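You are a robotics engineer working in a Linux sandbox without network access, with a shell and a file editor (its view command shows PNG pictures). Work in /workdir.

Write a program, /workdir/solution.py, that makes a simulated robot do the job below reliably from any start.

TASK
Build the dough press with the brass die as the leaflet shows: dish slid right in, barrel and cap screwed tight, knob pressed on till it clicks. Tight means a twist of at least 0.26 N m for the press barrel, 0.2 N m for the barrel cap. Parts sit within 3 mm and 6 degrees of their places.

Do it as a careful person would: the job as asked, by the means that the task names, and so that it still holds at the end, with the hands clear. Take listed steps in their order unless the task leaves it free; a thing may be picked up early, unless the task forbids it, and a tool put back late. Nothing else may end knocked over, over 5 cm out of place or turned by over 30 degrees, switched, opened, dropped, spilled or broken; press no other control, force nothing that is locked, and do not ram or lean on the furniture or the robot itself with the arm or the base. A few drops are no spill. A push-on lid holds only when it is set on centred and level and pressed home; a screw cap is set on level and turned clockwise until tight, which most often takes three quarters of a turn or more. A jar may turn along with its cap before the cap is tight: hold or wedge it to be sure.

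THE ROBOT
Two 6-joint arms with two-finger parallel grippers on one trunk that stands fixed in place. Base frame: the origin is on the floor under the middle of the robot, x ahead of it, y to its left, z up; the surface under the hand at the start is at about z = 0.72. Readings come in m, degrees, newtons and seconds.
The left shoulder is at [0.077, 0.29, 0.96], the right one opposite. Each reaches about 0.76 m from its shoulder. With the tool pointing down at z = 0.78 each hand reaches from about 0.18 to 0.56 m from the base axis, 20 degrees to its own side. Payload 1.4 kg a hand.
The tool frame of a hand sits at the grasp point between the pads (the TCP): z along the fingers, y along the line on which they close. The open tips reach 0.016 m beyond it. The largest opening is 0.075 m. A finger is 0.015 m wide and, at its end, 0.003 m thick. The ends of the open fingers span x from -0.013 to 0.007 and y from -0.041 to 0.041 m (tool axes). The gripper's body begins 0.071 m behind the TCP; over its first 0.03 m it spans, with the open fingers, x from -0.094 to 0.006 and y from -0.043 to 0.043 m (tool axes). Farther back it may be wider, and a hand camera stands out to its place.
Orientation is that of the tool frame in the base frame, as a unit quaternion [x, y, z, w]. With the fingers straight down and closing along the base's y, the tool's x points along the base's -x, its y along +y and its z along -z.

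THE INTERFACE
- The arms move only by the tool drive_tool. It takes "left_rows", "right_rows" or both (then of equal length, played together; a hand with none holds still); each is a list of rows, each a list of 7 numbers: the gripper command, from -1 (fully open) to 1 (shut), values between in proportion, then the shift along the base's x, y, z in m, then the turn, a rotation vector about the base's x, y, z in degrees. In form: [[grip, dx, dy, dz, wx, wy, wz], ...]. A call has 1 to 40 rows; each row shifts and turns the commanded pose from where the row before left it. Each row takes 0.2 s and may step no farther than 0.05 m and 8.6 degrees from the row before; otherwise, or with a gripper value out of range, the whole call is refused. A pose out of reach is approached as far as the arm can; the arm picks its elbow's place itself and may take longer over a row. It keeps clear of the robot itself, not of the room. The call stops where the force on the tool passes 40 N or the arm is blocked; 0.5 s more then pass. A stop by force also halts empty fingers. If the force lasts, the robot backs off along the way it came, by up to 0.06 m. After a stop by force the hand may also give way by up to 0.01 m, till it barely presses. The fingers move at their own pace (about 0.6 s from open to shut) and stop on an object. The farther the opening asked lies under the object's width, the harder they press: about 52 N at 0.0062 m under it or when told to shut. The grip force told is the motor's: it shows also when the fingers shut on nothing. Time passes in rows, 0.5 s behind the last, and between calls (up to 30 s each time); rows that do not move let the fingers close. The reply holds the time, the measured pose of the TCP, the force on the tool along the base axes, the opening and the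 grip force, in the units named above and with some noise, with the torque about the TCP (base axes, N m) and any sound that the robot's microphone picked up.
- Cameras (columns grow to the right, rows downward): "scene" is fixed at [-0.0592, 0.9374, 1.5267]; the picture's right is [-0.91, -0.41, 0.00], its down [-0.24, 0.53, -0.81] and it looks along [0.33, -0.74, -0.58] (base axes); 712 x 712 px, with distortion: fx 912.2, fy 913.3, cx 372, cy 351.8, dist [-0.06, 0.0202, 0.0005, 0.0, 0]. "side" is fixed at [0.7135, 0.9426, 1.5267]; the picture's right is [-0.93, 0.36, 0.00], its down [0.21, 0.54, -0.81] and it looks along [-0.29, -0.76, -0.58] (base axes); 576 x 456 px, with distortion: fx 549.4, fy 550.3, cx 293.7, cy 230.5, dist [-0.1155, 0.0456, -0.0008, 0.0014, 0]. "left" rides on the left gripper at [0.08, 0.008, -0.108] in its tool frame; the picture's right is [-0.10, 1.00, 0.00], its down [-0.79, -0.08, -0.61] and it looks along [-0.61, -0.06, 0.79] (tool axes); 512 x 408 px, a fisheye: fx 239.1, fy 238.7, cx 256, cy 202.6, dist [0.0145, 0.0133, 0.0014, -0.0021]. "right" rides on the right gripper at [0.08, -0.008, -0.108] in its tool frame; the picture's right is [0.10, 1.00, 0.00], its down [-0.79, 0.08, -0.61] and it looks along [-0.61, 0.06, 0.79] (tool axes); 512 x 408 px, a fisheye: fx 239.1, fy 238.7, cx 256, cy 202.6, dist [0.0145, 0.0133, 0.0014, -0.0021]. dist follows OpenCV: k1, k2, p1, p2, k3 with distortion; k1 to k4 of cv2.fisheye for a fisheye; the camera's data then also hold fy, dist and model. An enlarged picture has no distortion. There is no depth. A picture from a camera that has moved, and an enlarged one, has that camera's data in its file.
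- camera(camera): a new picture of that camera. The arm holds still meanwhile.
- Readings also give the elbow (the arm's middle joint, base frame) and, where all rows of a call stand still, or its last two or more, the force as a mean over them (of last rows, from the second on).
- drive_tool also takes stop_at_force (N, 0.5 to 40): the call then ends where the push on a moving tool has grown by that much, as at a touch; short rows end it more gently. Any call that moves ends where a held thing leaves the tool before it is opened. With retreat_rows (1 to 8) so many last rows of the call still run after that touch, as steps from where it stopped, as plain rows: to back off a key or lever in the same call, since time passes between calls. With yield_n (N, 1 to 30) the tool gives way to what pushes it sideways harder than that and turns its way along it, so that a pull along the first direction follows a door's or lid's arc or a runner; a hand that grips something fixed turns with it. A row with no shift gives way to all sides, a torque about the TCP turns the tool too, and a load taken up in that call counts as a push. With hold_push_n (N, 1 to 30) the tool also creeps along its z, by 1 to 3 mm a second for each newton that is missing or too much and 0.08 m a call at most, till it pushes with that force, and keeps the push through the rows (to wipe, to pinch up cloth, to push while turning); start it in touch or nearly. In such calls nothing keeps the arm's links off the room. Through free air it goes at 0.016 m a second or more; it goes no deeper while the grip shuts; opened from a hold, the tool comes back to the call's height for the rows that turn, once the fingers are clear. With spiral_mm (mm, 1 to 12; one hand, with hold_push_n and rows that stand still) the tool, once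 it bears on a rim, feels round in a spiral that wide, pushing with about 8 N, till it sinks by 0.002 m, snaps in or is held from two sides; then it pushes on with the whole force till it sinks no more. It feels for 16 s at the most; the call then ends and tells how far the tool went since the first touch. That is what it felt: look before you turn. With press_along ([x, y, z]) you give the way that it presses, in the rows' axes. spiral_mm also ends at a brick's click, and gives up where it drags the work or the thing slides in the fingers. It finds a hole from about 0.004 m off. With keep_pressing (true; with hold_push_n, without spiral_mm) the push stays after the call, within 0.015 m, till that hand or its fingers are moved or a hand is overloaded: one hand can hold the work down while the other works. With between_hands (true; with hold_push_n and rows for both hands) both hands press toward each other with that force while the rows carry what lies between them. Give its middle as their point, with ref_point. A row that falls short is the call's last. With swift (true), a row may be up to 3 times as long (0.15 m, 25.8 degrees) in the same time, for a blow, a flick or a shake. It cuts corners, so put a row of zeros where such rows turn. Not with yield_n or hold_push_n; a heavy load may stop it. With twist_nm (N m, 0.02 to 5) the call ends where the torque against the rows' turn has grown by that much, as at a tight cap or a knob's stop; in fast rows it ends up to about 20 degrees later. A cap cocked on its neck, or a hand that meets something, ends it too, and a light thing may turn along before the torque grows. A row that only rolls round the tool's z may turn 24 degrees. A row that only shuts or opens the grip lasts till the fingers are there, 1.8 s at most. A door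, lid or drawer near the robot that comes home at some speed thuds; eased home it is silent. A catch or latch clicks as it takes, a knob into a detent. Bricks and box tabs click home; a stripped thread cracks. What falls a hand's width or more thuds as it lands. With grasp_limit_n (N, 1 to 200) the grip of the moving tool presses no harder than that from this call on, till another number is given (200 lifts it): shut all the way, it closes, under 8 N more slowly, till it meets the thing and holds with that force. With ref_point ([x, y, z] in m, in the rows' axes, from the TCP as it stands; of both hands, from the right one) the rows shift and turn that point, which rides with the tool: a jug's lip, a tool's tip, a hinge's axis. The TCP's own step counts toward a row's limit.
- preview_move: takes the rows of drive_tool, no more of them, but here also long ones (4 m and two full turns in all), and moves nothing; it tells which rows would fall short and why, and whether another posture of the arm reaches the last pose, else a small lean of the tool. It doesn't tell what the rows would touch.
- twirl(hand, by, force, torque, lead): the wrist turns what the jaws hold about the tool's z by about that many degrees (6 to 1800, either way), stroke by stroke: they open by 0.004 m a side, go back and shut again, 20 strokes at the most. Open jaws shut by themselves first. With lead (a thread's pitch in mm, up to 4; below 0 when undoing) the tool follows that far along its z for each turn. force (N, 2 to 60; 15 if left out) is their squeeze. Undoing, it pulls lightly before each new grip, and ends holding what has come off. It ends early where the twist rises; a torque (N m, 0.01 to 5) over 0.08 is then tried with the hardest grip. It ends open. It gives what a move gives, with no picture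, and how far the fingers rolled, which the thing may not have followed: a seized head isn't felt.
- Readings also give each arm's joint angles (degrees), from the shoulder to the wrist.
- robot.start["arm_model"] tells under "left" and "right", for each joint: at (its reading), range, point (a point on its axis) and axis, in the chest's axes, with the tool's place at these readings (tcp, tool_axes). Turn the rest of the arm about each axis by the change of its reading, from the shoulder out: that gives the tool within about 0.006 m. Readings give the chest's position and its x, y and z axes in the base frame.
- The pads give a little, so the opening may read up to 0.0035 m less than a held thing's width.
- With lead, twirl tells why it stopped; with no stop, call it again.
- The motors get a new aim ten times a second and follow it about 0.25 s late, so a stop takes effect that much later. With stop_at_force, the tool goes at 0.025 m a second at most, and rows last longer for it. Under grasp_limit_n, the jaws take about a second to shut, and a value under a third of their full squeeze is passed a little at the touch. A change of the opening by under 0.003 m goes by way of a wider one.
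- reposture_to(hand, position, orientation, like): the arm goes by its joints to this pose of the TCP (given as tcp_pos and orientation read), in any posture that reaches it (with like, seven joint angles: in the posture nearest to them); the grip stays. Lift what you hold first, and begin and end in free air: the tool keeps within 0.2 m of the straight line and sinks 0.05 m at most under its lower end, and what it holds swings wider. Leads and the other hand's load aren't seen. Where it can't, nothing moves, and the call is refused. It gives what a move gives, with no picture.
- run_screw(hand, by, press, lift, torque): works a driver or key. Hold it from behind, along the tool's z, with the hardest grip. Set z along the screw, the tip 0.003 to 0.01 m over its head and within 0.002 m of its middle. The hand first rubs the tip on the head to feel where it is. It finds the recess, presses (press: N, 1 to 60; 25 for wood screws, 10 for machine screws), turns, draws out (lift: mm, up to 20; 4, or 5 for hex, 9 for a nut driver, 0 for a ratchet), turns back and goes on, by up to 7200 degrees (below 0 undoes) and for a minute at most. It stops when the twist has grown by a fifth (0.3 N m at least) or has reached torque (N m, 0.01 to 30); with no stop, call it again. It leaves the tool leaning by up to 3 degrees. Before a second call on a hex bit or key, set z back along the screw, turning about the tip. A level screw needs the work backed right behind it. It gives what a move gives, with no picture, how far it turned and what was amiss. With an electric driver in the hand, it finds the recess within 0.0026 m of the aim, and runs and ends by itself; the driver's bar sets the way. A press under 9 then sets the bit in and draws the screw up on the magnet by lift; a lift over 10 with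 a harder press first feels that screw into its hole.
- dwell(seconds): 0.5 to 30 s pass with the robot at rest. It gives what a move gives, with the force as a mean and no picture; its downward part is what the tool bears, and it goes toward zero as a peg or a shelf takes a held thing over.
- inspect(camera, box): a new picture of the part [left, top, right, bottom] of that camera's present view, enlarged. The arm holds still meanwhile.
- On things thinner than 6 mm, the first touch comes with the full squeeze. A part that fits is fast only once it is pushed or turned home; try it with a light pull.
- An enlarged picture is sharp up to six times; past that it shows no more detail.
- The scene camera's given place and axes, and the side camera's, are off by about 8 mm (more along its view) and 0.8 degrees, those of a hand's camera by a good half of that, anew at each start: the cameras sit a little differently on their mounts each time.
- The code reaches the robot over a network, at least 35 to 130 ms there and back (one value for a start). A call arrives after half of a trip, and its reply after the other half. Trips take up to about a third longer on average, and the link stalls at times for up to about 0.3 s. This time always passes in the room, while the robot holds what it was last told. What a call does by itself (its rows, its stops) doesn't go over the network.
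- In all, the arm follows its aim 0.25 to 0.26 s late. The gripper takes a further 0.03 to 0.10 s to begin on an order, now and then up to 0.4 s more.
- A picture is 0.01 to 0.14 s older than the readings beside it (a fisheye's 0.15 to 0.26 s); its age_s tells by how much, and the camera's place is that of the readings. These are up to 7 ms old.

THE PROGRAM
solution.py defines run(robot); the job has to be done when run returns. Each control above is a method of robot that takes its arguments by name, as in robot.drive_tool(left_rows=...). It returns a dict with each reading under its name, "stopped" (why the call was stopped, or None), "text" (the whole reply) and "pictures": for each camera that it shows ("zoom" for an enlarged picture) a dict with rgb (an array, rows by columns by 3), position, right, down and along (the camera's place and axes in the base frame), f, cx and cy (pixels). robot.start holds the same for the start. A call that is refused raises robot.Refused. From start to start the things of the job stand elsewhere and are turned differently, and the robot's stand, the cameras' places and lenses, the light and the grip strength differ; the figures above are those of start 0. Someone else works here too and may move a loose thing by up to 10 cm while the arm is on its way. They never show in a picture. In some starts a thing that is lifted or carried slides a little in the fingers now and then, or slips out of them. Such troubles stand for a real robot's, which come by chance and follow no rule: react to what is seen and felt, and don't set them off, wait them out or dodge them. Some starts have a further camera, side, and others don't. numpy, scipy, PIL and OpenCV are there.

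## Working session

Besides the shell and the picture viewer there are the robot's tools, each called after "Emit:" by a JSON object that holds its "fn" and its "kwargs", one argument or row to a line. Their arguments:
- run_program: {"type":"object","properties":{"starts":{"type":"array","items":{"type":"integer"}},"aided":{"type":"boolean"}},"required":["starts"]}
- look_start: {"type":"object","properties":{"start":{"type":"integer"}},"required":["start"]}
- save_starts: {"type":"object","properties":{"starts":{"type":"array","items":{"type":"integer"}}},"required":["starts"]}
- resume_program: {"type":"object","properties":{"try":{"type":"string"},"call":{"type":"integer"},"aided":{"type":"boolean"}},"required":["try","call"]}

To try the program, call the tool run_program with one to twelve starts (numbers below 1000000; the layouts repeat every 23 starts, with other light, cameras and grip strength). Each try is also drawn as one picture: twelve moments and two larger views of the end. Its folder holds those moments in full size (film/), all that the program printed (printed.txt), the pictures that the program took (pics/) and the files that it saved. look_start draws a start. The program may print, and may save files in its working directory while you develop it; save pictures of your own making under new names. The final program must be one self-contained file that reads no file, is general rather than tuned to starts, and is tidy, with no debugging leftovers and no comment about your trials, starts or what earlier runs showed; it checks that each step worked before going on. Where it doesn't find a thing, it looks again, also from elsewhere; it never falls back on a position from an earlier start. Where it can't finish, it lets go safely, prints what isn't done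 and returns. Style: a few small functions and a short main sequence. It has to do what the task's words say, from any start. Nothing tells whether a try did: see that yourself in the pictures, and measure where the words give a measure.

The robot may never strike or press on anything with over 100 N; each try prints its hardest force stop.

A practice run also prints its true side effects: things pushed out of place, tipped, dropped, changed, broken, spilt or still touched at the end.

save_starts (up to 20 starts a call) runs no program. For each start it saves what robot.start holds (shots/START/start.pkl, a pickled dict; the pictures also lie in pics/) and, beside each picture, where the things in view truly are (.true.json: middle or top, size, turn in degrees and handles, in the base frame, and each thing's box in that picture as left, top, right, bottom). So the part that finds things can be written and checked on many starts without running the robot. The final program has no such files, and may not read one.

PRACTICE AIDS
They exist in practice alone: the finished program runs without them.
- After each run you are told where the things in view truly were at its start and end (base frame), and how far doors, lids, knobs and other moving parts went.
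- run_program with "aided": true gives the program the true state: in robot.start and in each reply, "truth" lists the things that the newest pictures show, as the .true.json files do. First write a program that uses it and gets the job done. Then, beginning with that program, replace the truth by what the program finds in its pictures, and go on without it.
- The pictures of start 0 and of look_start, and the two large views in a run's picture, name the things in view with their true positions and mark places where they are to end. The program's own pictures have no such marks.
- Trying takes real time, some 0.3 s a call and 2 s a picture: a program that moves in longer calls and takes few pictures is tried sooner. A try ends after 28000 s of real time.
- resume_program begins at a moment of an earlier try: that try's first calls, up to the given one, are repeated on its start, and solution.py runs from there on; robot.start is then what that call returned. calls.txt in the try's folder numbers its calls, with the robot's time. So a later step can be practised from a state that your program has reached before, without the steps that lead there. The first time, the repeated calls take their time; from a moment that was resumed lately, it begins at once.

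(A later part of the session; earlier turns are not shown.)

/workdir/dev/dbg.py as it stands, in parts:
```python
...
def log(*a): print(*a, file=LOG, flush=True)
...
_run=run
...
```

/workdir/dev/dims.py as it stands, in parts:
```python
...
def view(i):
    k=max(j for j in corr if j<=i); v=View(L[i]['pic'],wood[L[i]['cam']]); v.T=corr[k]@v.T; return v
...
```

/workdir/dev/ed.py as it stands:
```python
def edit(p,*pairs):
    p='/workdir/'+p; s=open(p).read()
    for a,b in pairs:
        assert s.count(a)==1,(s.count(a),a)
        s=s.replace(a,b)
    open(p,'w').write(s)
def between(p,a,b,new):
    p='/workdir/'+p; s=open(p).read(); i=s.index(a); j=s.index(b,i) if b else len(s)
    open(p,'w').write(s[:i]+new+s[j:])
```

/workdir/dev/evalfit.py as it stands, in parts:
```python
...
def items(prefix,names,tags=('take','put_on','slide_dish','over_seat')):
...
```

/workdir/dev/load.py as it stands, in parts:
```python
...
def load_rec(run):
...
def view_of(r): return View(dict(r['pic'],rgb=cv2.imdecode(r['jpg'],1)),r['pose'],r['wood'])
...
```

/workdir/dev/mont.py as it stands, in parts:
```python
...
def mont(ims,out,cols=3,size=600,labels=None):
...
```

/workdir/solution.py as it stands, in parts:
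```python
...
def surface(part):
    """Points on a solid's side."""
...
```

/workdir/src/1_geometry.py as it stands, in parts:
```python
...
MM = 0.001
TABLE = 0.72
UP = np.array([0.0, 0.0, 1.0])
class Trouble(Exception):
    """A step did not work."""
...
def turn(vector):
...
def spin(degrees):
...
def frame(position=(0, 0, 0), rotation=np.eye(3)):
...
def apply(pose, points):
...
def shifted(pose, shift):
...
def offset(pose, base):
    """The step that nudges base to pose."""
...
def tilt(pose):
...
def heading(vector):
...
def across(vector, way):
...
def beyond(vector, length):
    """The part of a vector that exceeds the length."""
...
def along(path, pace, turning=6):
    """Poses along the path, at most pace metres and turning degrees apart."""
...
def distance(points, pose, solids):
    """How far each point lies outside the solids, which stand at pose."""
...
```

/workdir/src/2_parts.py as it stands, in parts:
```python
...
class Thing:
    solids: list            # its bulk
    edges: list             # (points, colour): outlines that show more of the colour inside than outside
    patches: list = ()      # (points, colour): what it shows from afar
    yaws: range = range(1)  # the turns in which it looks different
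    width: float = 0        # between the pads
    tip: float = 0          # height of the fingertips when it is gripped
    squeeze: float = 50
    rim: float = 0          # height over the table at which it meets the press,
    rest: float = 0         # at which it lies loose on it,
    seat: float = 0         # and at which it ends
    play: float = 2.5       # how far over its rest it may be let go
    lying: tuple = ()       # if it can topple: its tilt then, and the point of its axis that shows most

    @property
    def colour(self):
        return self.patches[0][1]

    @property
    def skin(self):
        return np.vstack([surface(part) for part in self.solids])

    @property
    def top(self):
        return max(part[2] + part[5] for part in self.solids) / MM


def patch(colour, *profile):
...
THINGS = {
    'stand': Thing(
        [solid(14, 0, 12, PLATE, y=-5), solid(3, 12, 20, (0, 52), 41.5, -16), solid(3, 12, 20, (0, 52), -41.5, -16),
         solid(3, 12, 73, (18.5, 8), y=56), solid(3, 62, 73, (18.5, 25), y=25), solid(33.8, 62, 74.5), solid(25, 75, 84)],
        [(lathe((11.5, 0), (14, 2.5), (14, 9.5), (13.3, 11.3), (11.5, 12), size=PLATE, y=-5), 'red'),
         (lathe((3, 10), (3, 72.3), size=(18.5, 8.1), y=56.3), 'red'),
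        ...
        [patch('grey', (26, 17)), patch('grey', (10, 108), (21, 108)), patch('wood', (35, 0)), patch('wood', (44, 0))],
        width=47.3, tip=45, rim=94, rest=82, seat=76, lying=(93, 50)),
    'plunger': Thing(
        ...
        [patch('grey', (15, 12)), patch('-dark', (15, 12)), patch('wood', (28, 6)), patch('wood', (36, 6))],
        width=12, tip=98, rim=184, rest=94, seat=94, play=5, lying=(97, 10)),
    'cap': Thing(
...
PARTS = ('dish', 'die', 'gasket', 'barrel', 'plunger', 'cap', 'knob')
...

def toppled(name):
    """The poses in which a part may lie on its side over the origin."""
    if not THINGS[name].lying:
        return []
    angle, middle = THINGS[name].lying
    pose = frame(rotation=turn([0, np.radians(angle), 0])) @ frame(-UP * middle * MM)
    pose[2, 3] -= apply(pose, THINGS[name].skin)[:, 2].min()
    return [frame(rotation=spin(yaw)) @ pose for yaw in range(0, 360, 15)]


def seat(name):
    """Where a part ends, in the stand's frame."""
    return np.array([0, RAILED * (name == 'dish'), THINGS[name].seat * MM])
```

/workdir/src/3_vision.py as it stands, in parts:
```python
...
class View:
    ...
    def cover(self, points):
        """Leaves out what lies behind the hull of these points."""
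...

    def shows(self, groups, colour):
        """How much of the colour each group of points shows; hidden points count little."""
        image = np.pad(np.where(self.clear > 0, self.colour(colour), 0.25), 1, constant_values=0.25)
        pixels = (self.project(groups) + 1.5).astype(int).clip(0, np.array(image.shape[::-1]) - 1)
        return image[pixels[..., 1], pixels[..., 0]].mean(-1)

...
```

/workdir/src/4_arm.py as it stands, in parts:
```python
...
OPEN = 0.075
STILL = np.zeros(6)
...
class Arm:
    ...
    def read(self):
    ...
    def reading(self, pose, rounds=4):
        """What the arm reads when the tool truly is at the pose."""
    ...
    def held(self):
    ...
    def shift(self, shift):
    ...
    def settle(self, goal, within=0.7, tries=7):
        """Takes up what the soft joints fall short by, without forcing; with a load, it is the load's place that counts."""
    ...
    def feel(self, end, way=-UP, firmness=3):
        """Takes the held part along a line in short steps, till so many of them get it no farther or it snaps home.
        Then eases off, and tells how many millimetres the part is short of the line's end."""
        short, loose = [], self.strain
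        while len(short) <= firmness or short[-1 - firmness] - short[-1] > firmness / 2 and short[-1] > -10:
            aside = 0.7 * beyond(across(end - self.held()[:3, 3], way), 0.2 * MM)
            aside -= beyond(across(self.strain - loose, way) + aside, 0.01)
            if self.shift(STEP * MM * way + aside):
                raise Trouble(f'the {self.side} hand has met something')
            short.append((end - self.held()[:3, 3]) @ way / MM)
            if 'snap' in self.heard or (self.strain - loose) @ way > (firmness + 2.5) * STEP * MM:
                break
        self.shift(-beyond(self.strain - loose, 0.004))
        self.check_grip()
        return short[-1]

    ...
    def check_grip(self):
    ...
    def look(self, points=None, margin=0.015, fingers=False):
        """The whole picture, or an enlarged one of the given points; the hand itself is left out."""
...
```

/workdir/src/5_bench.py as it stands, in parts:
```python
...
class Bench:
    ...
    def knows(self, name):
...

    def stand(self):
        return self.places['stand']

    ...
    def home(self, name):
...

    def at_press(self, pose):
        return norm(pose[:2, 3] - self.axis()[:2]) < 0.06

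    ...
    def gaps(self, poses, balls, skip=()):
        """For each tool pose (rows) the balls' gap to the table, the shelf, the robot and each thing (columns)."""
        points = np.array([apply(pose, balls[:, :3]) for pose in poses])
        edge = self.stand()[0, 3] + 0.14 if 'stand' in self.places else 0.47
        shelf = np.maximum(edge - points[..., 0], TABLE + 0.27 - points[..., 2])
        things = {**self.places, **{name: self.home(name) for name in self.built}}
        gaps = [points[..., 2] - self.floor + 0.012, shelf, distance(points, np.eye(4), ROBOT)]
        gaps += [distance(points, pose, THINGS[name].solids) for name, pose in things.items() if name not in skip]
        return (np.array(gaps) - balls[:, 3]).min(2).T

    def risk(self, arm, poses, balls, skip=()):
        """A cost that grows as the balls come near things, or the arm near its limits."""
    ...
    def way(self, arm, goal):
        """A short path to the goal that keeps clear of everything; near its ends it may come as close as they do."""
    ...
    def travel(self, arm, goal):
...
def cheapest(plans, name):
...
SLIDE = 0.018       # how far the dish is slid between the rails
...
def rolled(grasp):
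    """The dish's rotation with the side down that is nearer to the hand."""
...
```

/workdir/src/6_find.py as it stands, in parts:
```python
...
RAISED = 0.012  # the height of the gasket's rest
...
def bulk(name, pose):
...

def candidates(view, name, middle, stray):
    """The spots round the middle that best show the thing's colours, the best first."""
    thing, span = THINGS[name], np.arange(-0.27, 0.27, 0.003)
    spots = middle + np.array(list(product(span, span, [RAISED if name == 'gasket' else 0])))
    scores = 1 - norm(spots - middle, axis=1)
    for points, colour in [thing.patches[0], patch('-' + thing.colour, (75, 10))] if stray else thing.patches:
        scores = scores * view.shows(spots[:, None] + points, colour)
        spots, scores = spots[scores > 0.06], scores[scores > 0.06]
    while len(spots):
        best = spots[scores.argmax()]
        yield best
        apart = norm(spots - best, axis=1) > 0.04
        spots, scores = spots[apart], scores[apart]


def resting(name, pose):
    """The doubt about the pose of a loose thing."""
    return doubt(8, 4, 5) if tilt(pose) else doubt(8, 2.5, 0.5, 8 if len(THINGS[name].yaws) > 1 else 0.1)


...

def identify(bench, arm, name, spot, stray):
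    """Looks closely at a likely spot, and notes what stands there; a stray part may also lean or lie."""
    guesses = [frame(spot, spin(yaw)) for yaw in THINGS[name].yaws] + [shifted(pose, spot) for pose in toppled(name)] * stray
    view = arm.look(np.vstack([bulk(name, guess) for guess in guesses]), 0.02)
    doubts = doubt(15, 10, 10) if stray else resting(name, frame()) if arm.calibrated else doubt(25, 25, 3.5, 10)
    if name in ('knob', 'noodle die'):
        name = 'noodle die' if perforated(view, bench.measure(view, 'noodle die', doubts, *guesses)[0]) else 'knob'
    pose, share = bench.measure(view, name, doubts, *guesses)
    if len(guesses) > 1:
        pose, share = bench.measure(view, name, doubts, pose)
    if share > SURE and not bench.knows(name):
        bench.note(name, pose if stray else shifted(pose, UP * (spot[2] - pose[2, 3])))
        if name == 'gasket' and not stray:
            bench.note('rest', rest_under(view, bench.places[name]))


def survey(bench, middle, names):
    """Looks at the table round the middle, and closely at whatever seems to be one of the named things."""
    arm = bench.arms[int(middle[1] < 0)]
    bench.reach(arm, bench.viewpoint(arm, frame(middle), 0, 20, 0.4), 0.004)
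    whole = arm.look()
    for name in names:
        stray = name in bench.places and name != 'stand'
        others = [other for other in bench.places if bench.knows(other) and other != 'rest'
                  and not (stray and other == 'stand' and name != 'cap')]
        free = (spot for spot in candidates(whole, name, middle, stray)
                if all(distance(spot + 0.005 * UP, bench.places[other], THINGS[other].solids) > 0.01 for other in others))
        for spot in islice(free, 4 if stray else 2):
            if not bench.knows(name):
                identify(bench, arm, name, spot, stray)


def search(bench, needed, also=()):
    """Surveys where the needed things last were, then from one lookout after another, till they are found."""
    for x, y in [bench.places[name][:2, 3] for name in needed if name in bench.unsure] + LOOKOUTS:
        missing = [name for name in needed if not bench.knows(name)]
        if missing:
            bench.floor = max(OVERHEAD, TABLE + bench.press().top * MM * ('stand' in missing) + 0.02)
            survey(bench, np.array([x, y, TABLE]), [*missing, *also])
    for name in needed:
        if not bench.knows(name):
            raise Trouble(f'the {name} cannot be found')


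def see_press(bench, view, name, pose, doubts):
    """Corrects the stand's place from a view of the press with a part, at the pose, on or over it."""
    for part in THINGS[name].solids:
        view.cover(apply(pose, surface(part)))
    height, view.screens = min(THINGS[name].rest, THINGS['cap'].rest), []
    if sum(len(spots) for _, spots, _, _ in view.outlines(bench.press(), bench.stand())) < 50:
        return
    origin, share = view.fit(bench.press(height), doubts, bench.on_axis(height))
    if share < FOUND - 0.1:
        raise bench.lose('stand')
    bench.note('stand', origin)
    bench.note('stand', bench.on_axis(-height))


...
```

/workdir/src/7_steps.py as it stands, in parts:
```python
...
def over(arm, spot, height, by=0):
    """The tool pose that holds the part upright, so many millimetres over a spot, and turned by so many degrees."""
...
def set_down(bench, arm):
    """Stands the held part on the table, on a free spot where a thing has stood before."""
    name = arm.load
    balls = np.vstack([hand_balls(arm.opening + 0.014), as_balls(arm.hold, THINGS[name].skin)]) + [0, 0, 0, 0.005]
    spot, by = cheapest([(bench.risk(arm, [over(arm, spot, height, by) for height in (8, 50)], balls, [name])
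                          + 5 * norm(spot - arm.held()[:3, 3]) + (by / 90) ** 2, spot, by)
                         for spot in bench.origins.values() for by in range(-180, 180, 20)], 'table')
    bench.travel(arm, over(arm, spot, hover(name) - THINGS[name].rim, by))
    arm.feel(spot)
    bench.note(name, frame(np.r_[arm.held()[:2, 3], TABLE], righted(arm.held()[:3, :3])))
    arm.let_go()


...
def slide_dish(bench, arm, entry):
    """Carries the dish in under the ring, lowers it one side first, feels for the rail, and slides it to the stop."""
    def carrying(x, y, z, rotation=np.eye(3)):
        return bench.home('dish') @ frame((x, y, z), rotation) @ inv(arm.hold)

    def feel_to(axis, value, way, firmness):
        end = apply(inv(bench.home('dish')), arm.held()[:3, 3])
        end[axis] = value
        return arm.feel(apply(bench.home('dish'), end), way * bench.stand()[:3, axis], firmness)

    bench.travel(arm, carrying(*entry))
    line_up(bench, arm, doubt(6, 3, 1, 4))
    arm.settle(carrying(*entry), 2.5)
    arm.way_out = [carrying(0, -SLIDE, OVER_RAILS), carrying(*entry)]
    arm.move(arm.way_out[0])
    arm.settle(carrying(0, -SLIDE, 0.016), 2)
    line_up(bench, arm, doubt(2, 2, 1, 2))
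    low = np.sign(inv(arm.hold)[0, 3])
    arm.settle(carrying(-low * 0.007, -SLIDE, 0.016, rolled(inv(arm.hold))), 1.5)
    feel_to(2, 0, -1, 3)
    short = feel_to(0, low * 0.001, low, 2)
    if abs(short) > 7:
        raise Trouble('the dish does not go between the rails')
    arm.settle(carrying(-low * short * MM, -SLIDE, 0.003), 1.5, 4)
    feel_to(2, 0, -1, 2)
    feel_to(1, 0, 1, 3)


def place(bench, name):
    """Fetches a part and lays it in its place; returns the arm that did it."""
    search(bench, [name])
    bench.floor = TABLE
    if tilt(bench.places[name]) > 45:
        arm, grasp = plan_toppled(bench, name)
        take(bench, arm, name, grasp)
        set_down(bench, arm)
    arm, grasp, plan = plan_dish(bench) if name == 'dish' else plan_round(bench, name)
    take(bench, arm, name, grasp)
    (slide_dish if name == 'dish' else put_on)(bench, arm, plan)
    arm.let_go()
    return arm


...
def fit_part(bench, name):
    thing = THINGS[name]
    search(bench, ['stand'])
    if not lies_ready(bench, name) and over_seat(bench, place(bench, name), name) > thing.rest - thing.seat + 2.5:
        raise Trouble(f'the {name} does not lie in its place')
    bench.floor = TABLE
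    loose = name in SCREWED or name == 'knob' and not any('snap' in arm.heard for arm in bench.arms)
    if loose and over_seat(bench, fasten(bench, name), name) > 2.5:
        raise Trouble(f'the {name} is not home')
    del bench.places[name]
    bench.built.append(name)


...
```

```bash
cd /workdir && python3 dev/sq.py 020_start6 "CHECKPOINT dish" 44 | cut -c1-330; python3 dev/sq.py 020_start6 "CHECKPOINT cap" 24 | cut -c1-330
```

```text
CHECKPOINT dish call 117
== plan_round die; cost die 2.7; -> ['left', 'lean 20 yaw -24', -14]
== take die <41 die .90 e[3.5 -1 -0.8]> <42 die .94 e[3 -1.3 -0.7]>
== put_on <43 die .94 e[2.1 -2 1.8]> <43 press .85 m[1.8 -2.5 1.4]> <44 die .95 e[-0.5 .1 1.3]> <44 press .94 m[-0.3 -0.5 .1]>; L0.8 |sta [430,5,762] y18 t0 |die [430,7,810] y-172 t7
== over_seat die <45 die .85 e[1.3 -0.4 4.9]> <45 press .79 m[0.5 .4 0]>; -> inf
TROUBLE the die does not lie in its place
== clear_hands
== over_seat die <46 die .78 e[1 -0.6 4.5]> <46 press .78 m[0.2 .3 -0.6]>; -> inf
== plan_round die; cost die 3.8; -> ['left', 'lean 11 yaw -55', 0]
== take die <47 die .84 e[1.8 .7 5.2]> <48 die .89 e[1.5 .4 5.2]>
== put_on <49 die .95 e[-0.3 .6 1.7]> <49 press .86 m[-0.9 .4 .3]> <50 die .95 e[0.6 0 .8]> <50 press .90 m[0.3 -0.1 .4]>; L-0.1 |sta [430,5,762] y18 t0 |die [428,9,808] y-172 t0
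== over_seat die <51 die .64 e[-1 2.2 2.5]> <51 press .77 m[0.4 .9 -0.1]>; -> 2.7
TROUBLE the die does not lie in its place
== clear_hands
== over_seat die <52 die .66 e[-2.1 1.1 3.5]> <52 press .78 m[-0.1 -1.4 -0.6]>; -> inf
== plan_round die; cost die 3.4; -> ['left', 'lean 20 yaw -55', 0]
== take die <53 die .81 e[1 2.6 .8]> <54 die .87 e[1.2 2.3 .8]>
TROUBLE the die is not between the fingers
== clear_hands
== over_seat die <55 die .78 e[-0.5 1.5 1.7]> <55 press .77 m[0.1 .6 .2]>; -> 1.5
CHECKPOINT die call 205
== plan_round gasket; cost gasket 2.7; -> ['left', 'lean 20 yaw 1', -39]
== take gasket <56 gasket .85 e[2.8 3.6 -2.4]> <57 gasket .90 e[3 3.3 -2.1]>
== put_on <58 gasket .89 e[0.2 -0.6 1.2]> <58 press .84 m[-0.4 -0.3 .2]> <59 gasket .89 e[0.9 -0.1 .2]> <59 press .95 m[0.3 .1 .3]>; L-7.9 |sta [430,5,762] y18 t0 |gas [428,10,807] y-129 t0
== over_seat gasket <60 gasket .83 e[1.1 -0.4 -0.3]> <60 press .76 m[0.4 .1 -0.2]>; -> -0.0
CHECKPOINT gasket call 243
== plan_round barrel; cost barrel 2.2; -> ['left', 'lean 20 yaw -18', -21]
== take barrel <61 barrel .88 e[2 2.6 -1.5]> <62 barrel .87 e[1.4 1.9 -1.4]>
== put_on <63 barrel .95 e[1.1 1.4 0]> <63 press .70 m[0.5 1.2 -0.9]> <64 barrel .96 e[-0.4 -0.2 1.5]> <64 press .70 m[-0.6 -1 1]>; L-0.4 |sta [430,5,762] y18 t0 |bar [428,10,856] y18 t0
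== over_seat barrel <65 barrel .90 e[0.2 .3 .5]> <65 press .72 m[0.4 .2 -0.6]>; -> 7.2
== fasten barrel
== plan_strokes barrel; cost barrel 4.6; -> ['left', 20, 12, -88]
== over_seat barrel <66 barrel .93 e[-1 .8 .9]> <66 press .74 m[-0.9 1.4 .4]>; -> 6.5
== screw barrel
#338 l n22 {twist_nm: 0.25} p [430,19,857] F [1.0,-0.2,1.4] T [0.06,-0.17,-0.1] gap 46.2 53.0 TQ21 |sta [430,5,762] y18 t0 |bar [428,10,850] y8 t0
== over_seat barrel <67 barrel .88 e[1.5 -0.5 .4]> <67 press .73 m[0.7 -0.2 1.3]>; -> -0.9
CHECKPOINT barrel call 348
== plan_round plunger; cost plunger 4.1; -> ['right', 'lean 40 yaw 17', 23]
== take plunger <68 plunger .89 e[-2.8 -4.7 -4.5]> <69 plunger .89 e[-3.5 -3.8 -4.1]>
== put_on <70 plunger .90 e[2.5 -1.4 -0.9]> <70 press .92 m[1.4 -1.6 -1.7]> <71 plunger .92 e[0.9 -1.1 1.5]> <71 press .91 m[0.4 -0.3 -0.2]>; L0.4 |sta [430,5,762] y18 t0 |plu [429,10,882] y74 t1
== over_seat plunger <72 plunger .89 e[-0.9 -0.5 .5]> <72 press .79 m[-0.8 0 .3]>; -> 0.3
CHECKPOINT plunger call 406
== plan_round cap; cost cap 2.4; -> ['right', 'lean 30 yaw 17', 22]
== take cap <73 cap .90 e[-6 -1.4 -2.9]> <74 cap .84 e[-6.7 -0.2 -2.2]>
CHECKPOINT cap call 559
== plan_round knob; cost knob 7.4; -> ['left', 'lean 50 yaw -6', -32]
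== take knob <85 knob .75 e[4.4 -2.6 -1.3]> <86 knob .83 e[3.6 -3.4 -1]>
== put_on <87 knob .59 e[2.3 .6 2.1]> <88 knob .32 e[0.5 1.2 2]>
TROUBLE the knob does not sit in the fingers as it should
== clear_hands
== set_down; cost table 1.5; L2.4
== plan_round knob; cost knob 2.2; -> ['left', 'lean 25 yaw 8', -14]
== take knob <89 knob .84 e[0.2 -1.3 -2]> <90 knob .79 e[0.5 -1.9 -2.1]>
== put_on <91 knob .80 e[-0.4 .6 0]> <91 press .92 m[0 -0.2 -1]> <92 knob .76 e[0 .9 1.6]> <92 press .94 m[-0.2 -0.4 .5]>
#613 l n3 p [429,16,955] F [1.8,-1.2,3.4] T [0.03,0.11,-0.01] gap 40.3 54.8 heard: snap; L0.7 |sta [430,5,762] y18 t0 |kno [428,10,951] y-2 t0
== over_seat knob <93 knob .85 e[-0.4 .4 .1]> <93 press .85 m[-0.6 -0.1 -0.5]>; -> 0.6
CHECKPOINT knob call 617
END calls 618 cpu 104
```

```bash
cd /workdir && python3 dev/sq.py 020_start1 "plan_dish" 12 | cut -c1-420; python3 dev/sq.py 020_start6 "CHECKPOINT dish>== put_on" 22 -v | cut -c1-200; cat dev/one.py | head -30
```

```text
== plan_dish; cost dish 10.5; -> ('right', array([-25., -61., 26]), 'lean 45', (-0.08, -0.01, 0.02))
== take dish <32 dish .84 e[-2.6 -7.9 -1.3]> <33 dish .82 e[-0.8 -10.8 .2]>
== slide_dish (-0.08, -0.01, 0.02) <34 dish .56 e[-5 15.1 -0.5]> <35 dish .57 e[-3.7 17.1 -3.1]> <36 dish .82 e[-2.8 11 2.7]> <36 press .68 m[-1.7 5.6 .9]>
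SLID dish [3 1 -7 -2 1 -1]; L6.2; L2.2; L6.8; L0.2 |sta [489,26,762] y85 t0 |dis [504,23,749] y82 t3
== over_seat dish <37 dish .86 e[-0.6 -1.1 0]> <37 press .75 m[0.5 -3.2 -0.9]>; -> inf
TROUBLE the dish does not lie in its place
== clear_hands
== over_seat dish <38 dish .44 e[-1.5 -2.2 .6]> <38 dish .58 e[0.4 -2.8 -3.9]> <38 dish .69 e[0.1 -3.3 .8]> <38 press .71 m[0 -3.2 1.2]>; -> -0.4
CHECKPOINT dish call 125
== plan_round die; cost die 3.0; -> ['left', 'lean 20 yaw -4', -29]
== take die <39 die .91 e[1.6 3.4 -1.5]> <40 die .90 e[1.7 3 -1.1]>
== put_on <41 die .97 e[0 .5 .5]> <41 press .85 m[0.4 -0.3 0]> <42 die .98 e[-0.9 .5 .8]> <42 press .92 m[-0.4 -0.4 .1]>; L1.5 |sta [489,26,762] y85 t0 |die [484,25,810] y-49 t0
== put_on
#130 l n13 p [428,17,849] F [0.5,0.3,-0.7] T [0.01,0.02,0.04] gap 39.5 21.0
pic 43 die 0.94 moved [1.2 -0.8 1.2 0 0.2 0] err [2.1 -2 1.8]
pic 43 press 0.85 moved [1.8 -2.5 1.4 -0.4 -0.1 0.8]
#132 l n5 p [426,15,832] F [0.3,0.3,-1.4] T [0.02,0.01,0.01] gap 39.5 21.3
#133 l n3 p [426,15,828] F [-1.0,0.4,-0.2] T [-0.01,0.02,-0.01] gap 39.5 21.0
pic 44 die 0.95 moved [-0.1 0.1 0.1 0 0.1 0] err [-0.5 0.1 1.3]
pic 44 press 0.94 moved [-0.3 -0.5 0.1 -0.4 0 -0.2]
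#135 l n3 p [426,15,828] F [-0.5,1.3,-1.4] T [0.01,0.02,-0.01] gap 39.5 21.1
#136 l n3 p [426,15,827] F [-0.8,1.3,-0.9] T [0.01,0.03,0.03] gap 39.5 21.0
#137 l n3 p [427,13,824] F [-0.1,0.5,-0.4] T [-0.01,0.0,0.0] gap 39.5 21.1 h4.6[1.2 -1.6 0] s [0 -1 0]
#138 l n3 p [429,13,823] F [1.4,-1.3,0.9] T [0.04,0.01,-0.02] gap 39.5 20.6 h3.3[2.5 -2.1 0] s [-2 1 -2]
#139 l n3 p [428,13,823] F [0.9,-1.3,4.1] T [-0.02,0.01,-0.03] gap 39.5 21.1 h2.9[2.5 -2 0] s [-3 2 -6]
#140 l n3 p [428,13,822] F [1.4,-0.1,3.8] T [-0.07,0.05,-0.04] gap 39.5 20.8 h2.0[1.8 -2.3 0] s [-4 3 -9]
#141 l n3 p [428,14,821] F [0.9,-0.4,5.1] T [-0.08,0.05,-0.04] gap 39.5 20.8 h1.0[2.2 -1.2 0] s [-5 4 -12]
#142 l n3 p [428,13,820] F [1.3,-0.8,7.4] T [-0.04,0.14,-0.03] gap 39.5 21.1 h1.0[1.8 -1.6 0] s [-6 4 -16]
#143 l n3 p [427,13,820] F [-0.1,0.0,9.3] T [-0.11,0.12,-0.07] gap 39.5 20.6 h0.8[1.7 -1.8 0] s [-6 5 -20]
#144 l n5 p [428,13,822] F [-2.5,1.8,-0.4] T [0.01,0.0,-0.03] gap 39.5 21.2 h1.8[1.8 -1.8 0] s [0 -1 -3]; L0.8 |sta [430,5,762] y18 t0 |die [430,7,810] y-172 t7
#145 l n2 p [428,13,822] F [-2.1,1.1,0.6] T [0.03,0.02,-0.02] gap 54.6 0.0
#146 l n9 p [420,18,863] F [0.5,0.7,-0.2] T [0.01,-0.02,0.01] gap 54.6 0.1
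== over_seat die
pic 45 die 0.85 moved [2.8 -2.1 1.9 -6.3 -5.7 0] err [1.3 -0.4 4.9]
# one.py out cols size RUNPREFIX k:i:j ...  draws single fits
exec(open('/workdir/dev/load.py').read())
ims=[];lab=[];C={}
for a in sys.argv[5:]:
    k,i,j=a.split(':'); R=C.get(k) or load_rec(f'{sys.argv[4]}_start{k}'); C[k]=R; r=R[int(i)]; f=r['fits'][int(j)]
    v=view_of(r); v.clear=np.unpackbits(f['clear'])[:v.clear.size].reshape(v.clear.shape).astype(np.float32); v.screens=f.get('screens',[])
    ims.append(draw(v,THINGS.get(f['name']) or Thing(*f['thing']),f['out'][0])); lab.append(f"{a} {f['name']} {f['out'][1]:.2f}")
mont(ims,sys.argv[1],int(sys.argv[2]),int(sys.argv[3]),lab)
```

```bash
cd /workdir && python3 dev/sq.py 020_start13 "CHECKPOINT barrel" 12 | cut -c1-420; cat dev/load.py; grep -n "fit plunger" runs/020_start13/log.txt | tail -4 | cut -c1-200
```

```text
CHECKPOINT barrel call 331
== plan_round plunger; cost plunger 4.2; -> ['left', 'lean 35 yaw -34', 9]
== take plunger <59 plunger .26 e[-33.2 -56 22]>
TROUBLE the plunger is not where it was
== clear_hands
== over_seat plunger <60 plunger .33 e[-111.8 51.6 112.7]> <60 plunger .31 e[-110.7 50.7 109.5]> <60 plunger .33 e[-112.2 52 112.5]>; -> inf
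== survey ['plunger'] <62 plunger .54 e[-112.2 21.8 44]> <62 plunger .49 e[-110.9 22.3 43.6]> <63 plunger .38 e[-122 30.9 34.1]> <63 plunger .39 e[-122.4 30.8 34]> <64 plunger .38 e[61 -88.2 61.6]> <64 plunger .47 e[59.1 -88.7 63.5]> <65 plunger .24 e[-149.2 66.1 46.1]> <65 plunger .34 e[-151.5 61.7 46.1]>
== survey ['plunger'] <67 plunger .29 e[-150.6 31.5 18.3]> <67 plunger .43 e[-153.8 15 25.5]> <68 plunger .37 e[-102.9 87.5 69.6]> <68 plunger .40 e[-101.8 86.3 71.3]> <69 plunger .40 e[-91.9 86.3 58.3]> <69 plunger .48 e[-90.3 86.8 57.4]> <70 plunger .39 e[9.4 209.1 13]> <70 plunger .45 e[19.2 220.8 17.8]>
== survey ['plunger'] <72 plunger .30 e[-160.2 66 18.4]> <72 plunger .41 e[-140.8 24.9 34.7]> <73 plunger .37 e[-144 30.2 19]> <73 plunger .44 e[-145.5 30.7 19.8]> <74 plunger .45 e[-92.7 97.8 51.8]> <74 plunger .41 e[-92.2 97.9 51.6]> <75 plunger .57 e[37.7 217.5 41.9]> <75 plunger .66 e[38.6 217.6 40.3]>
== plan_toppled plunger; cost plunger 114.8
TROUBLE no hand can get at the plunger
== clear_hands
import pickle,sys,glob,os
sys.path.insert(0,'/workdir/dev')
from mont import mont
for _f in sorted(glob.glob('/workdir/src/[1-9]_*.py')): exec(compile(open(_f).read(),_f,'exec'))
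np.set_printoptions(precision=2,suppress=True,linewidth=200)
def fake(k):
    class R: start=pickle.load(open(f'/workdir/shots/{k}/start.pkl','rb'))
    return R
def draw(view,thing,T,im=None):
    im=view.lens['rgb'][...,::-1].copy() if im is None else im
    for c,_,u,n in view.outlines(thing,T,6):
        m,s=view.find_edges(c,u,n,3); ok=(abs(((m-u)*n).sum(1))<1)&(s>.06)
        for p,o in zip(u,ok):
            if np.abs(p).max()<5000: cv2.circle(im,(int(round(p[0]*16)),int(round(p[1]*16))),14,(0,255,0) if o else (255,0,255),-1,cv2.LINE_AA,4)
    return im
def load_rec(run):
    return pickle.load(open((glob.glob(f'/workdir/runs/{run}/rec.pkl')+glob.glob(f'/workdir/runs/{run}*/rec.pkl'))[0],'rb'))
def view_of(r): return View(dict(r['pic'],rgb=cv2.imdecode(r['jpg'],1)),r['pose'],r['wood'])
def mmdeg(v): return np.r_[v[:3]*1e3, np.degrees(v[3:])]
NAMES={'press stand':'stand','catch dish':'dish','stick die':'die','noodle die':'noodle die','press gasket':'gasket','gasket rest':'rest','press barrel':'barrel','press plunger':'plunger','barrel cap':'cap','palm knob':'knob','leaflet':'leaflet'}
def true_places(items):
    out={}
    for t in items:
        if t['name'] in NAMES:
            T=frame([*t['centre'][:2],t['foot_top_z'][0]],spin(t['yaw']))
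            out[NAMES[t['name']]]=T@frame([0,-.0965,0],spin(90)) if t['name']=='leaflet' else T@frame([0,.005,0]) if t['name']=='press stand' else T
    return out
def layout(k):
    import json
    items=[]
    for f in glob.glob(f'/workdir/shots/{k}/pics/*.true.json'): items+=json.load(open(f))['things']
    return true_places(items)
ORDER=['dish','die','gasket','barrel','plunger','cap','knob']
567:   pic 74 fit plunger share 0.45 moved [31.4 26.8 11.8 -2.  -2.7 20.2] at [504.4 151.8 752.8] err [-92.7  97.8  51.8]
568:   pic 74 fit plunger share 0.41 moved [ 0.5  0.1 -0.2  0.1  0.  -0.2] at [504.9 151.9 752.6] err [-92.2  97.9  51.6]
569:   pic 75 fit plunger share 0.57 moved [ 7.8 13.4  1.8  8.2 -0.4  1.7] at [634.8 271.5 742.9] err [ 37.7 217.5  41.9]
570:   pic 75 fit plunger share 0.66 moved [ 0.9  0.  -1.6  0.3 -0.5 -0.3] at [635.7 271.6 741.3] err [ 38.6 217.6  40.3]
```

```bash
cd /workdir && cat > /tmp/v.py <<'E'
exec(open('/workdir/dev/load.py').read())
R=load_rec('020_start13')
ims=[cv2.imdecode(R[i]['jpg'],1) for i in (61,66,71,75)]
mont(ims,'/workdir/v.png',2,600,['61','66','71','75'])
E
python3 /tmp/v.py
```

```text
(no output)
```

View /workdir/v.png

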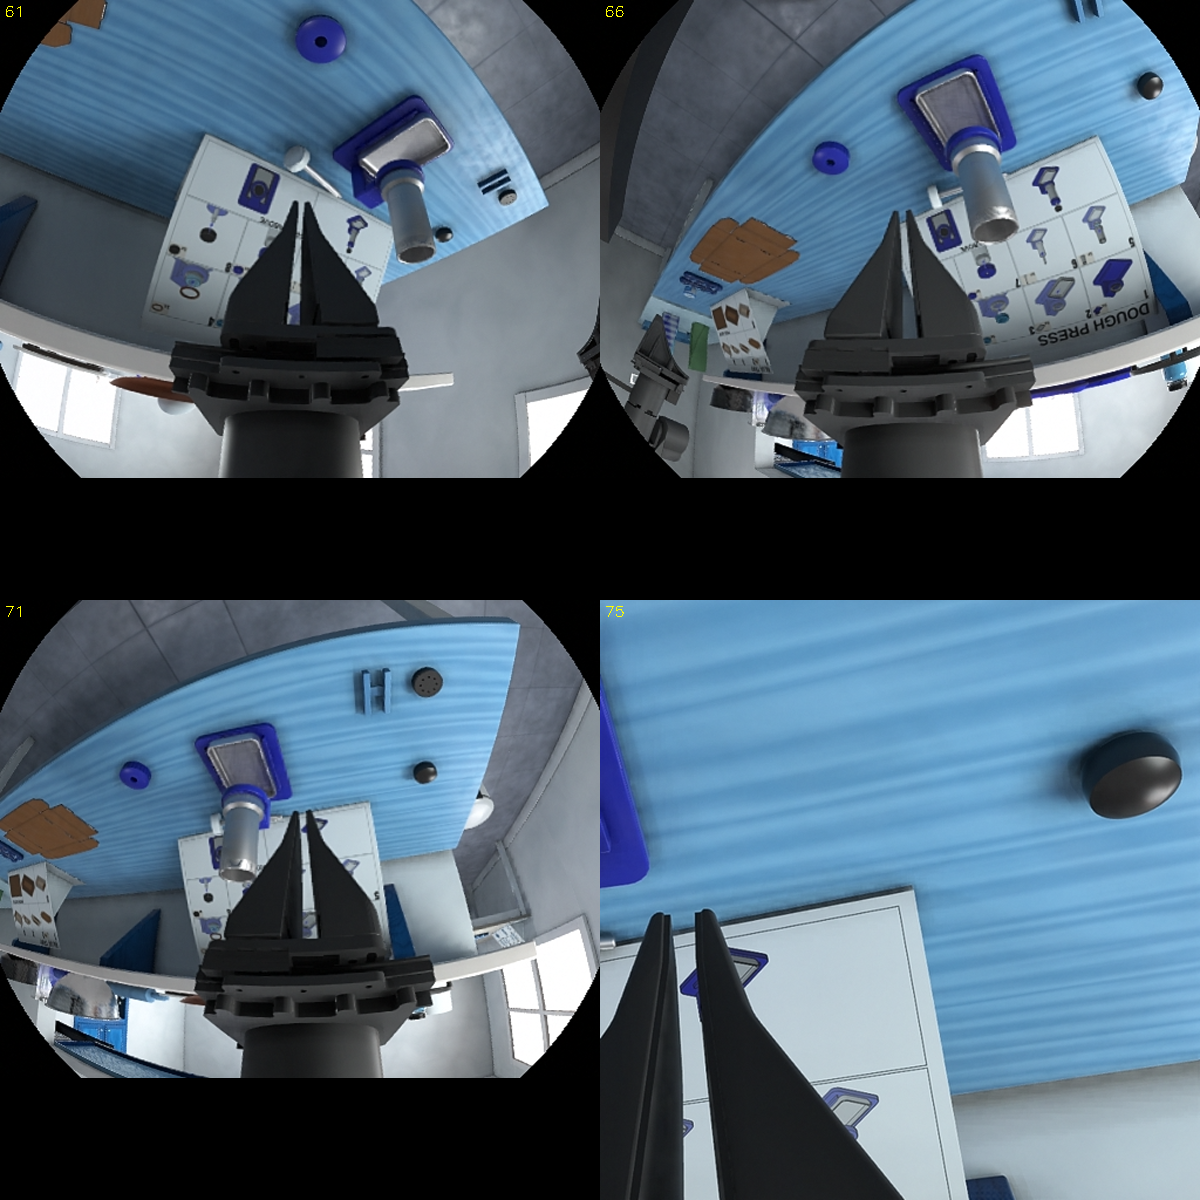

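```bash
cd /workdir && cp -r src src_020 && python3 - <<'E'
exec(open('/workdir/dev/ed.py').read())
edit('src/4_arm.py',
("""        short, loose = [], self.strain
""","""        short, strains, loose = [], [self.strain], self.strain
"""),
("""            short.append((end - self.held()[:3, 3]) @ way / MM)
""","""            short.append((end - self.held()[:3, 3]) @ way / MM)
            strains.append(self.strain)
"""),
("""        self.shift(-beyond(self.strain - loose, 0.004))
        self.check_grip()
""","""        pushed = way * max((self.strain - strains[-1 - firmness:][0]) @ way - 0.002, 0)
        self.shift(-pushed - beyond(across(self.strain - loose, way), 0.004))
        self.check_grip()
"""))
between('src/7_steps.py',"    def feel_to(","    bench.travel(arm, carrying(*entry))",
'''    def feel_to(axis, value, way, firmness):
        spot[axis] = value
        spot[axis] -= way * MM * arm.feel(apply(bench.home('dish'), spot), way * bench.stand()[:3, axis], firmness)

''')
between('src/7_steps.py',"    low = np.sign(inv(arm.hold)[0, 3])","def place(",
'''    low = np.sign(inv(arm.hold)[0, 3])
    spot = np.array([-low * 0.007, -SLIDE, 0.016])
    arm.settle(carrying(*spot, rolled(inv(arm.hold))), 1.5)
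    feel_to(2, 0, -1, 3)
    feel_to(0, low * 0.001, low, 2)
    if abs(spot[0]) > 0.007:
        raise Trouble('the dish does not go between the rails')
    spot[0] -= low * 0.001
    arm.settle(carrying(*spot[:2], 0.003), 1.5, 4)
    feel_to(2, 0, -1, 2)
    feel_to(1, 0, 1, 3)


''')
edit('src/7_steps.py',
("""    spot, by = cheapest([(bench.risk(arm, [over(arm, spot, height, by) for height in (8, 50)], balls, [name])
                          + 5 * norm(spot - arm.held()[:3, 3]) + (by / 90) ** 2, spot, by)
                         for spot in bench.origins.values() for by in range(-180, 180, 20)], 'table')
""","""    spot, by = cheapest([(bench.risk(arm, [over(arm, spot, height, by) for height in (8, 50)], balls, [name])
                          + 5 * norm(spot - arm.held()[:3, 3]) + (by / 90) ** 2, spot, by)
                         for spot in bench.origins.values() if bench.is_free(spot, [name])
                         for by in range(-180, 180, 20)], 'table')
"""),
("""    search(bench, [name])
    bench.floor = TABLE
    if tilt""","""    search(bench, [name])
    bench.floor = TABLE
    bench.unsure.add(name)
    if tilt"""))
edit('src/5_bench.py',
("""    def stand(self):
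""","""    def is_free(self, spot, skip):
        return all(distance(spot + 0.005 * UP, pose, THINGS[name].solids) > 0.01
                   for name, pose in self.places.items() if self.knows(name) and name not in skip)

    def stand(self):
"""))
between('src/2_parts.py',"def toppled(","def seat(",
'''def appearances(name, stray):
    """The poses over the origin in which a thing may rest, each with the patches that it then shows."""
    thing, other = THINGS[name], '-' + THINGS[name].colour
    lenient = stray and thing.colour != 'grey'
    yield frame(), [thing.patches[0], patch(other, (75, 10))] if lenient else thing.patches
    if stray and thing.lying:
        line = np.linspace(0.005, thing.top * MM - 0.015, 12)[:, None] * UP
        side = (0.012 - 1.2 * distance(line + [0, 0.1, 0], frame(), thing.solids) + 0.12)[:, None] * [0, 1, 0]
        pose = frame(rotation=turn([0, np.radians(thing.lying), 0])) @ frame(-line.mean(0))
        pose[2, 3] -= apply(pose, thing.skin)[:, 2].min()
        patches = [(line, thing.colour), (line[:1] + 0.4 * np.array([side[0], -side[0]]), thing.colour),
                   (line + side, other), (line - side, other)]
        for yaw in range(0, 360, 10):
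            yield frame(rotation=spin(yaw)) @ pose, patches


''')
edit('src/2_parts.py',
("    lying: tuple = ()       # if it can topple: its tilt then, and the point of its axis that shows most\n","    lying: float = 0        # its tilt when it has toppled\n"),
("lying=(93, 50)","lying=93"),("lying=(97, 10)","lying=97"))
between('src/6_find.py',"def candidates(","def resting(",
'''def candidates(view, name, middle, stray):
    """The poses round the middle that best show the thing's colours, the best first."""
    span, likely = np.arange(-0.27, 0.27, 0.003), []
    grid = middle + np.array(list(product(span, span, [RAISED * (name == 'gasket' and not stray)])))
    for pose, patches in appearances(name, stray):
        spots, scores = grid, 1 - norm(grid - middle, axis=1)
        for points, colour in patches:
            scores = scores * view.shows(spots[:, None] + apply(pose, points), colour)
            spots, scores = spots[scores > 0.06], scores[scores > 0.06]
        likely += [(score, spot, pose) for score, spot in zip(scores, spots)]
    while likely:
        _, best, pose = max(likely, key=lambda entry: entry[0])
        yield best, shifted(pose, best)
        likely = [entry for entry in likely if norm(entry[1] - best) > 0.04]


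''')
between('src/6_find.py',"def identify(","    view = arm.look(np.vstack([bulk(name, guess)",
'''def identify(bench, arm, name, likely, stray):
    """Looks closely at a likely pose, and notes what is there; a stray part may also lean."""
    guesses = [likely @ frame(rotation=spin(yaw)) for yaw in THINGS[name].yaws]
''')
edit('src/6_find.py',
("resting(name, frame()) if arm","resting(name, likely) if arm"),
("shifted(pose, UP * (spot[2] - pose[2, 3]))","shifted(pose, UP * (likely - pose)[2, 3])"),
("    if len(guesses) > 1:\n","    if len(guesses) > 1 or stray:\n"))
between('src/6_find.py',"        others = [other for other in bench.places","def search(",
'''        skip = ['rest', 'stand'] if stray and name != 'cap' else ['rest']
        free = (pose for spot, pose in candidates(whole, name, middle, stray) if bench.is_free(spot, skip))
        for likely in islice(free, 3 if stray else 2):
            if not bench.knows(name):
                identify(bench, arm, name, likely, stray)


''')
E
cat > dev/drop.py <<'E'
# deliberately opens the hand somewhere on a carry, to try the recovery
_travel=Bench.travel; TODO=[None]
def _drop_travel(bench,arm,goal):
    if TODO[0] is None:
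        rng=np.random.default_rng(int(arm.lens['rgb'].sum())); TODO[0]={n:rng.uniform(.05,.95) for n in PARTS if rng.random()<DROPS.get(n,0)}; log('DROPS',TODO[0])
    if arm.load not in TODO[0]: return _travel(bench,arm,goal)
    poses=along([arm.pose(),*bench.way(arm,goal)],0.03); aims=[arm.reading(p) for p in poses]; k=int(TODO[0].pop(arm.load)*len(poses)); log('DROPPING',arm.load,(poses[min(k,len(poses)-1)][:3,3]*1e3).round())
    steps=[offset(a,l) for l,a in zip(aims,aims[1:])]+[STILL]*3; g=1-2*min(arm.opening+.012,OPEN)/OPEN
    arm.state=arm.robot.drive_tool(**{arm.side+'_rows':[[1. if i<k else float(g),*map(float,s[:3]),*map(float,np.degrees(s[3:]))] for i,s in enumerate(steps[:40])]})
    arm.state=arm.robot.drive_tool(**{arm.side+'_rows':[[1.,0,0,0,0,0,0]]*4})
    arm.check_grip()
Bench.travel=_drop_travel
DROPS=dict(dish=.25,die=.3,gasket=.3,barrel=1,plunger=1,cap=.5,knob=.7)
@guarded
def run(robot): _run(robot)
E
cat > /tmp/c.py <<'E'
exec(open('/workdir/dev/load.py').read())
import time
for run,name,ids in (('020_start13','plunger',(61,66,71)),('019_start4','barrel',None)):
    R=load_rec(run)
    ids=ids or [i for i,r in enumerate(R) if r['tag'].startswith("survey ['barrel") and 'model' in r['pic']][:4]
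    for i in ids:
        r=R[i]; v=view_of(r); tr=r['truth'][name]; t=time.time()
        c=list(islice(candidates(v,name,np.array([.5,0,TABLE]),True),4))
        print(run,i,tr['centre'],tr['tilt'],[((s[:2]*1e3).round().tolist(),round(tilt(p)),round(heading(p[:3,2]))) for s,p in c],'%.1fs'%(time.time()-t))
E
python3 /tmp/c.py
```

```text
020_start13 61 [0.594, 0.067, 0.732] 96 [([515.0, 90.0], 97, -20), ([584.0, 0.0], 0, 0), ([464.0, 93.0], 97, 170), ([545.0, 117.0], 97, 30)] 2.9s
020_start13 66 [0.594, 0.067, 0.732] 96 [([506.0, 66.0], 97, -20), ([572.0, 33.0], 97, 140), ([620.0, -24.0], 97, -30), ([524.0, 108.0], 97, 10)] 2.7s
020_start13 71 [0.594, 0.067, 0.732] 96 [([575.0, 0.0], 97, 130), ([509.0, 126.0], 97, 10), ([485.0, 69.0], 97, -50), ([527.0, 90.0], 97, -10)] 2.9s
019_start4 55 [0.591, 0.17, 0.754] 84 [([560.0, 3.0], 93, 20), ([599.0, 174.0], 93, 120), ([509.0, -12.0], 93, -170), ([575.0, 207.0], 93, 130)] 2.7s
019_start4 58 [0.591, 0.17, 0.754] 84 [([533.0, -15.0], 93, 10), ([602.0, 177.0], 93, 120), ([623.0, -150.0], 93, 140), ([569.0, 6.0], 93, 30)] 3.0s
019_start4 61 [0.591, 0.17, 0.754] 84 [([563.0, -3.0], 93, 10), ([587.0, 201.0], 93, 120), ([518.0, -9.0], 93, 180), ([608.0, -36.0], 93, -40)] 3.3s
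019_start4 64 [0.591, 0.17, 0.754] 84 [([566.0, -24.0], 93, -10), ([518.0, -21.0], 93, 180), ([590.0, 135.0], 93, -110), ([593.0, 246.0], 93, 80)] 3.4s
```

```bash
cd /workdir && python3 - <<'E'
exec(open('/workdir/dev/ed.py').read())
between('src/6_find.py',"        skip = ['rest', 'stand'] if stray","        for likely in islice",
'''        for other, pose in bench.things().items():
            if stray and other not in bench.unsure and THINGS[other].colour == THINGS[name].colour:
                for part in THINGS[other].solids:
                    whole.cover(apply(pose, surface(part)))
        free = (pose for spot, pose in candidates(whole, name, middle, stray)
                if bench.is_free(spot, ['rest', 'stand'][:1 + stray]))
''')
edit('src/5_bench.py',
("""        things = {**self.places, **{name: self.home(name) for name in self.built}}
""",""),
("for name, pose in things.items() if name not in skip]\n        return (np","for name, pose in self.things().items() if name not in skip]\n        return (np"),
("    def at_press(self","""    def things(self):
        return {**self.places, **{name: self.home(name) for name in self.built}}

    def at_press(self"""))
edit('src/2_parts.py',("        return self.patches[0][1]\n","        return self.patches[0][1] if self.patches else 'wood'\n"))
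edit('src/3_vision.py',("""    def shows(self, groups""","""    def cover_thing(self, thing, pose):
        for part in thing.solids:
            self.cover(apply(pose, surface(part)))

    def shows(self, groups"""))
edit('src/6_find.py',("""                for part in THINGS[other].solids:
                    whole.cover(apply(pose, surface(part)))
""","""                whole.cover_thing(THINGS[other], pose)
"""),("""    for part in THINGS[name].solids:
        view.cover(apply(pose, surface(part)))
""","""    view.cover_thing(THINGS[name], pose)
"""))
edit('src/7_steps.py',("    del bench.places[name]\n","    del bench.places[name]\n"))
E
grep -n "unsure" src/*.py | cut -c1-160; ./build.sh dev/drop.py; python3 -m pyflakes solution.py 2>/dev/null | head
```

```text
src/5_bench.py:11:        self.unsure = set()     # things that may no longer be there
src/5_bench.py:16:        return name in self.places and name not in self.unsure
src/5_bench.py:21:        self.unsure.discard(name)
src/5_bench.py:24:        self.unsure.add(name)
src/6_find.py:85:            if stray and other not in bench.unsure and THINGS[other].colour == THINGS[name].colour:
src/6_find.py:96:    for x, y in [bench.places[name][:2, 3] for name in needed if name in bench.unsure] + LOOKOUTS:
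src/6_find.py:142:        bench.unsure.add(name)
src/6_find.py:199:            bench.unsure.add('stand')
src/7_steps.py:19:    bench.unsure.add(name)
src/7_steps.py:102:    bench.unsure.add(name)
src/7_steps.py:207:        if arm.load and arm.load in bench.unsure:
src/7_steps.py:210:        if arm.load and arm.load in bench.unsure:
1523 solution.py
```

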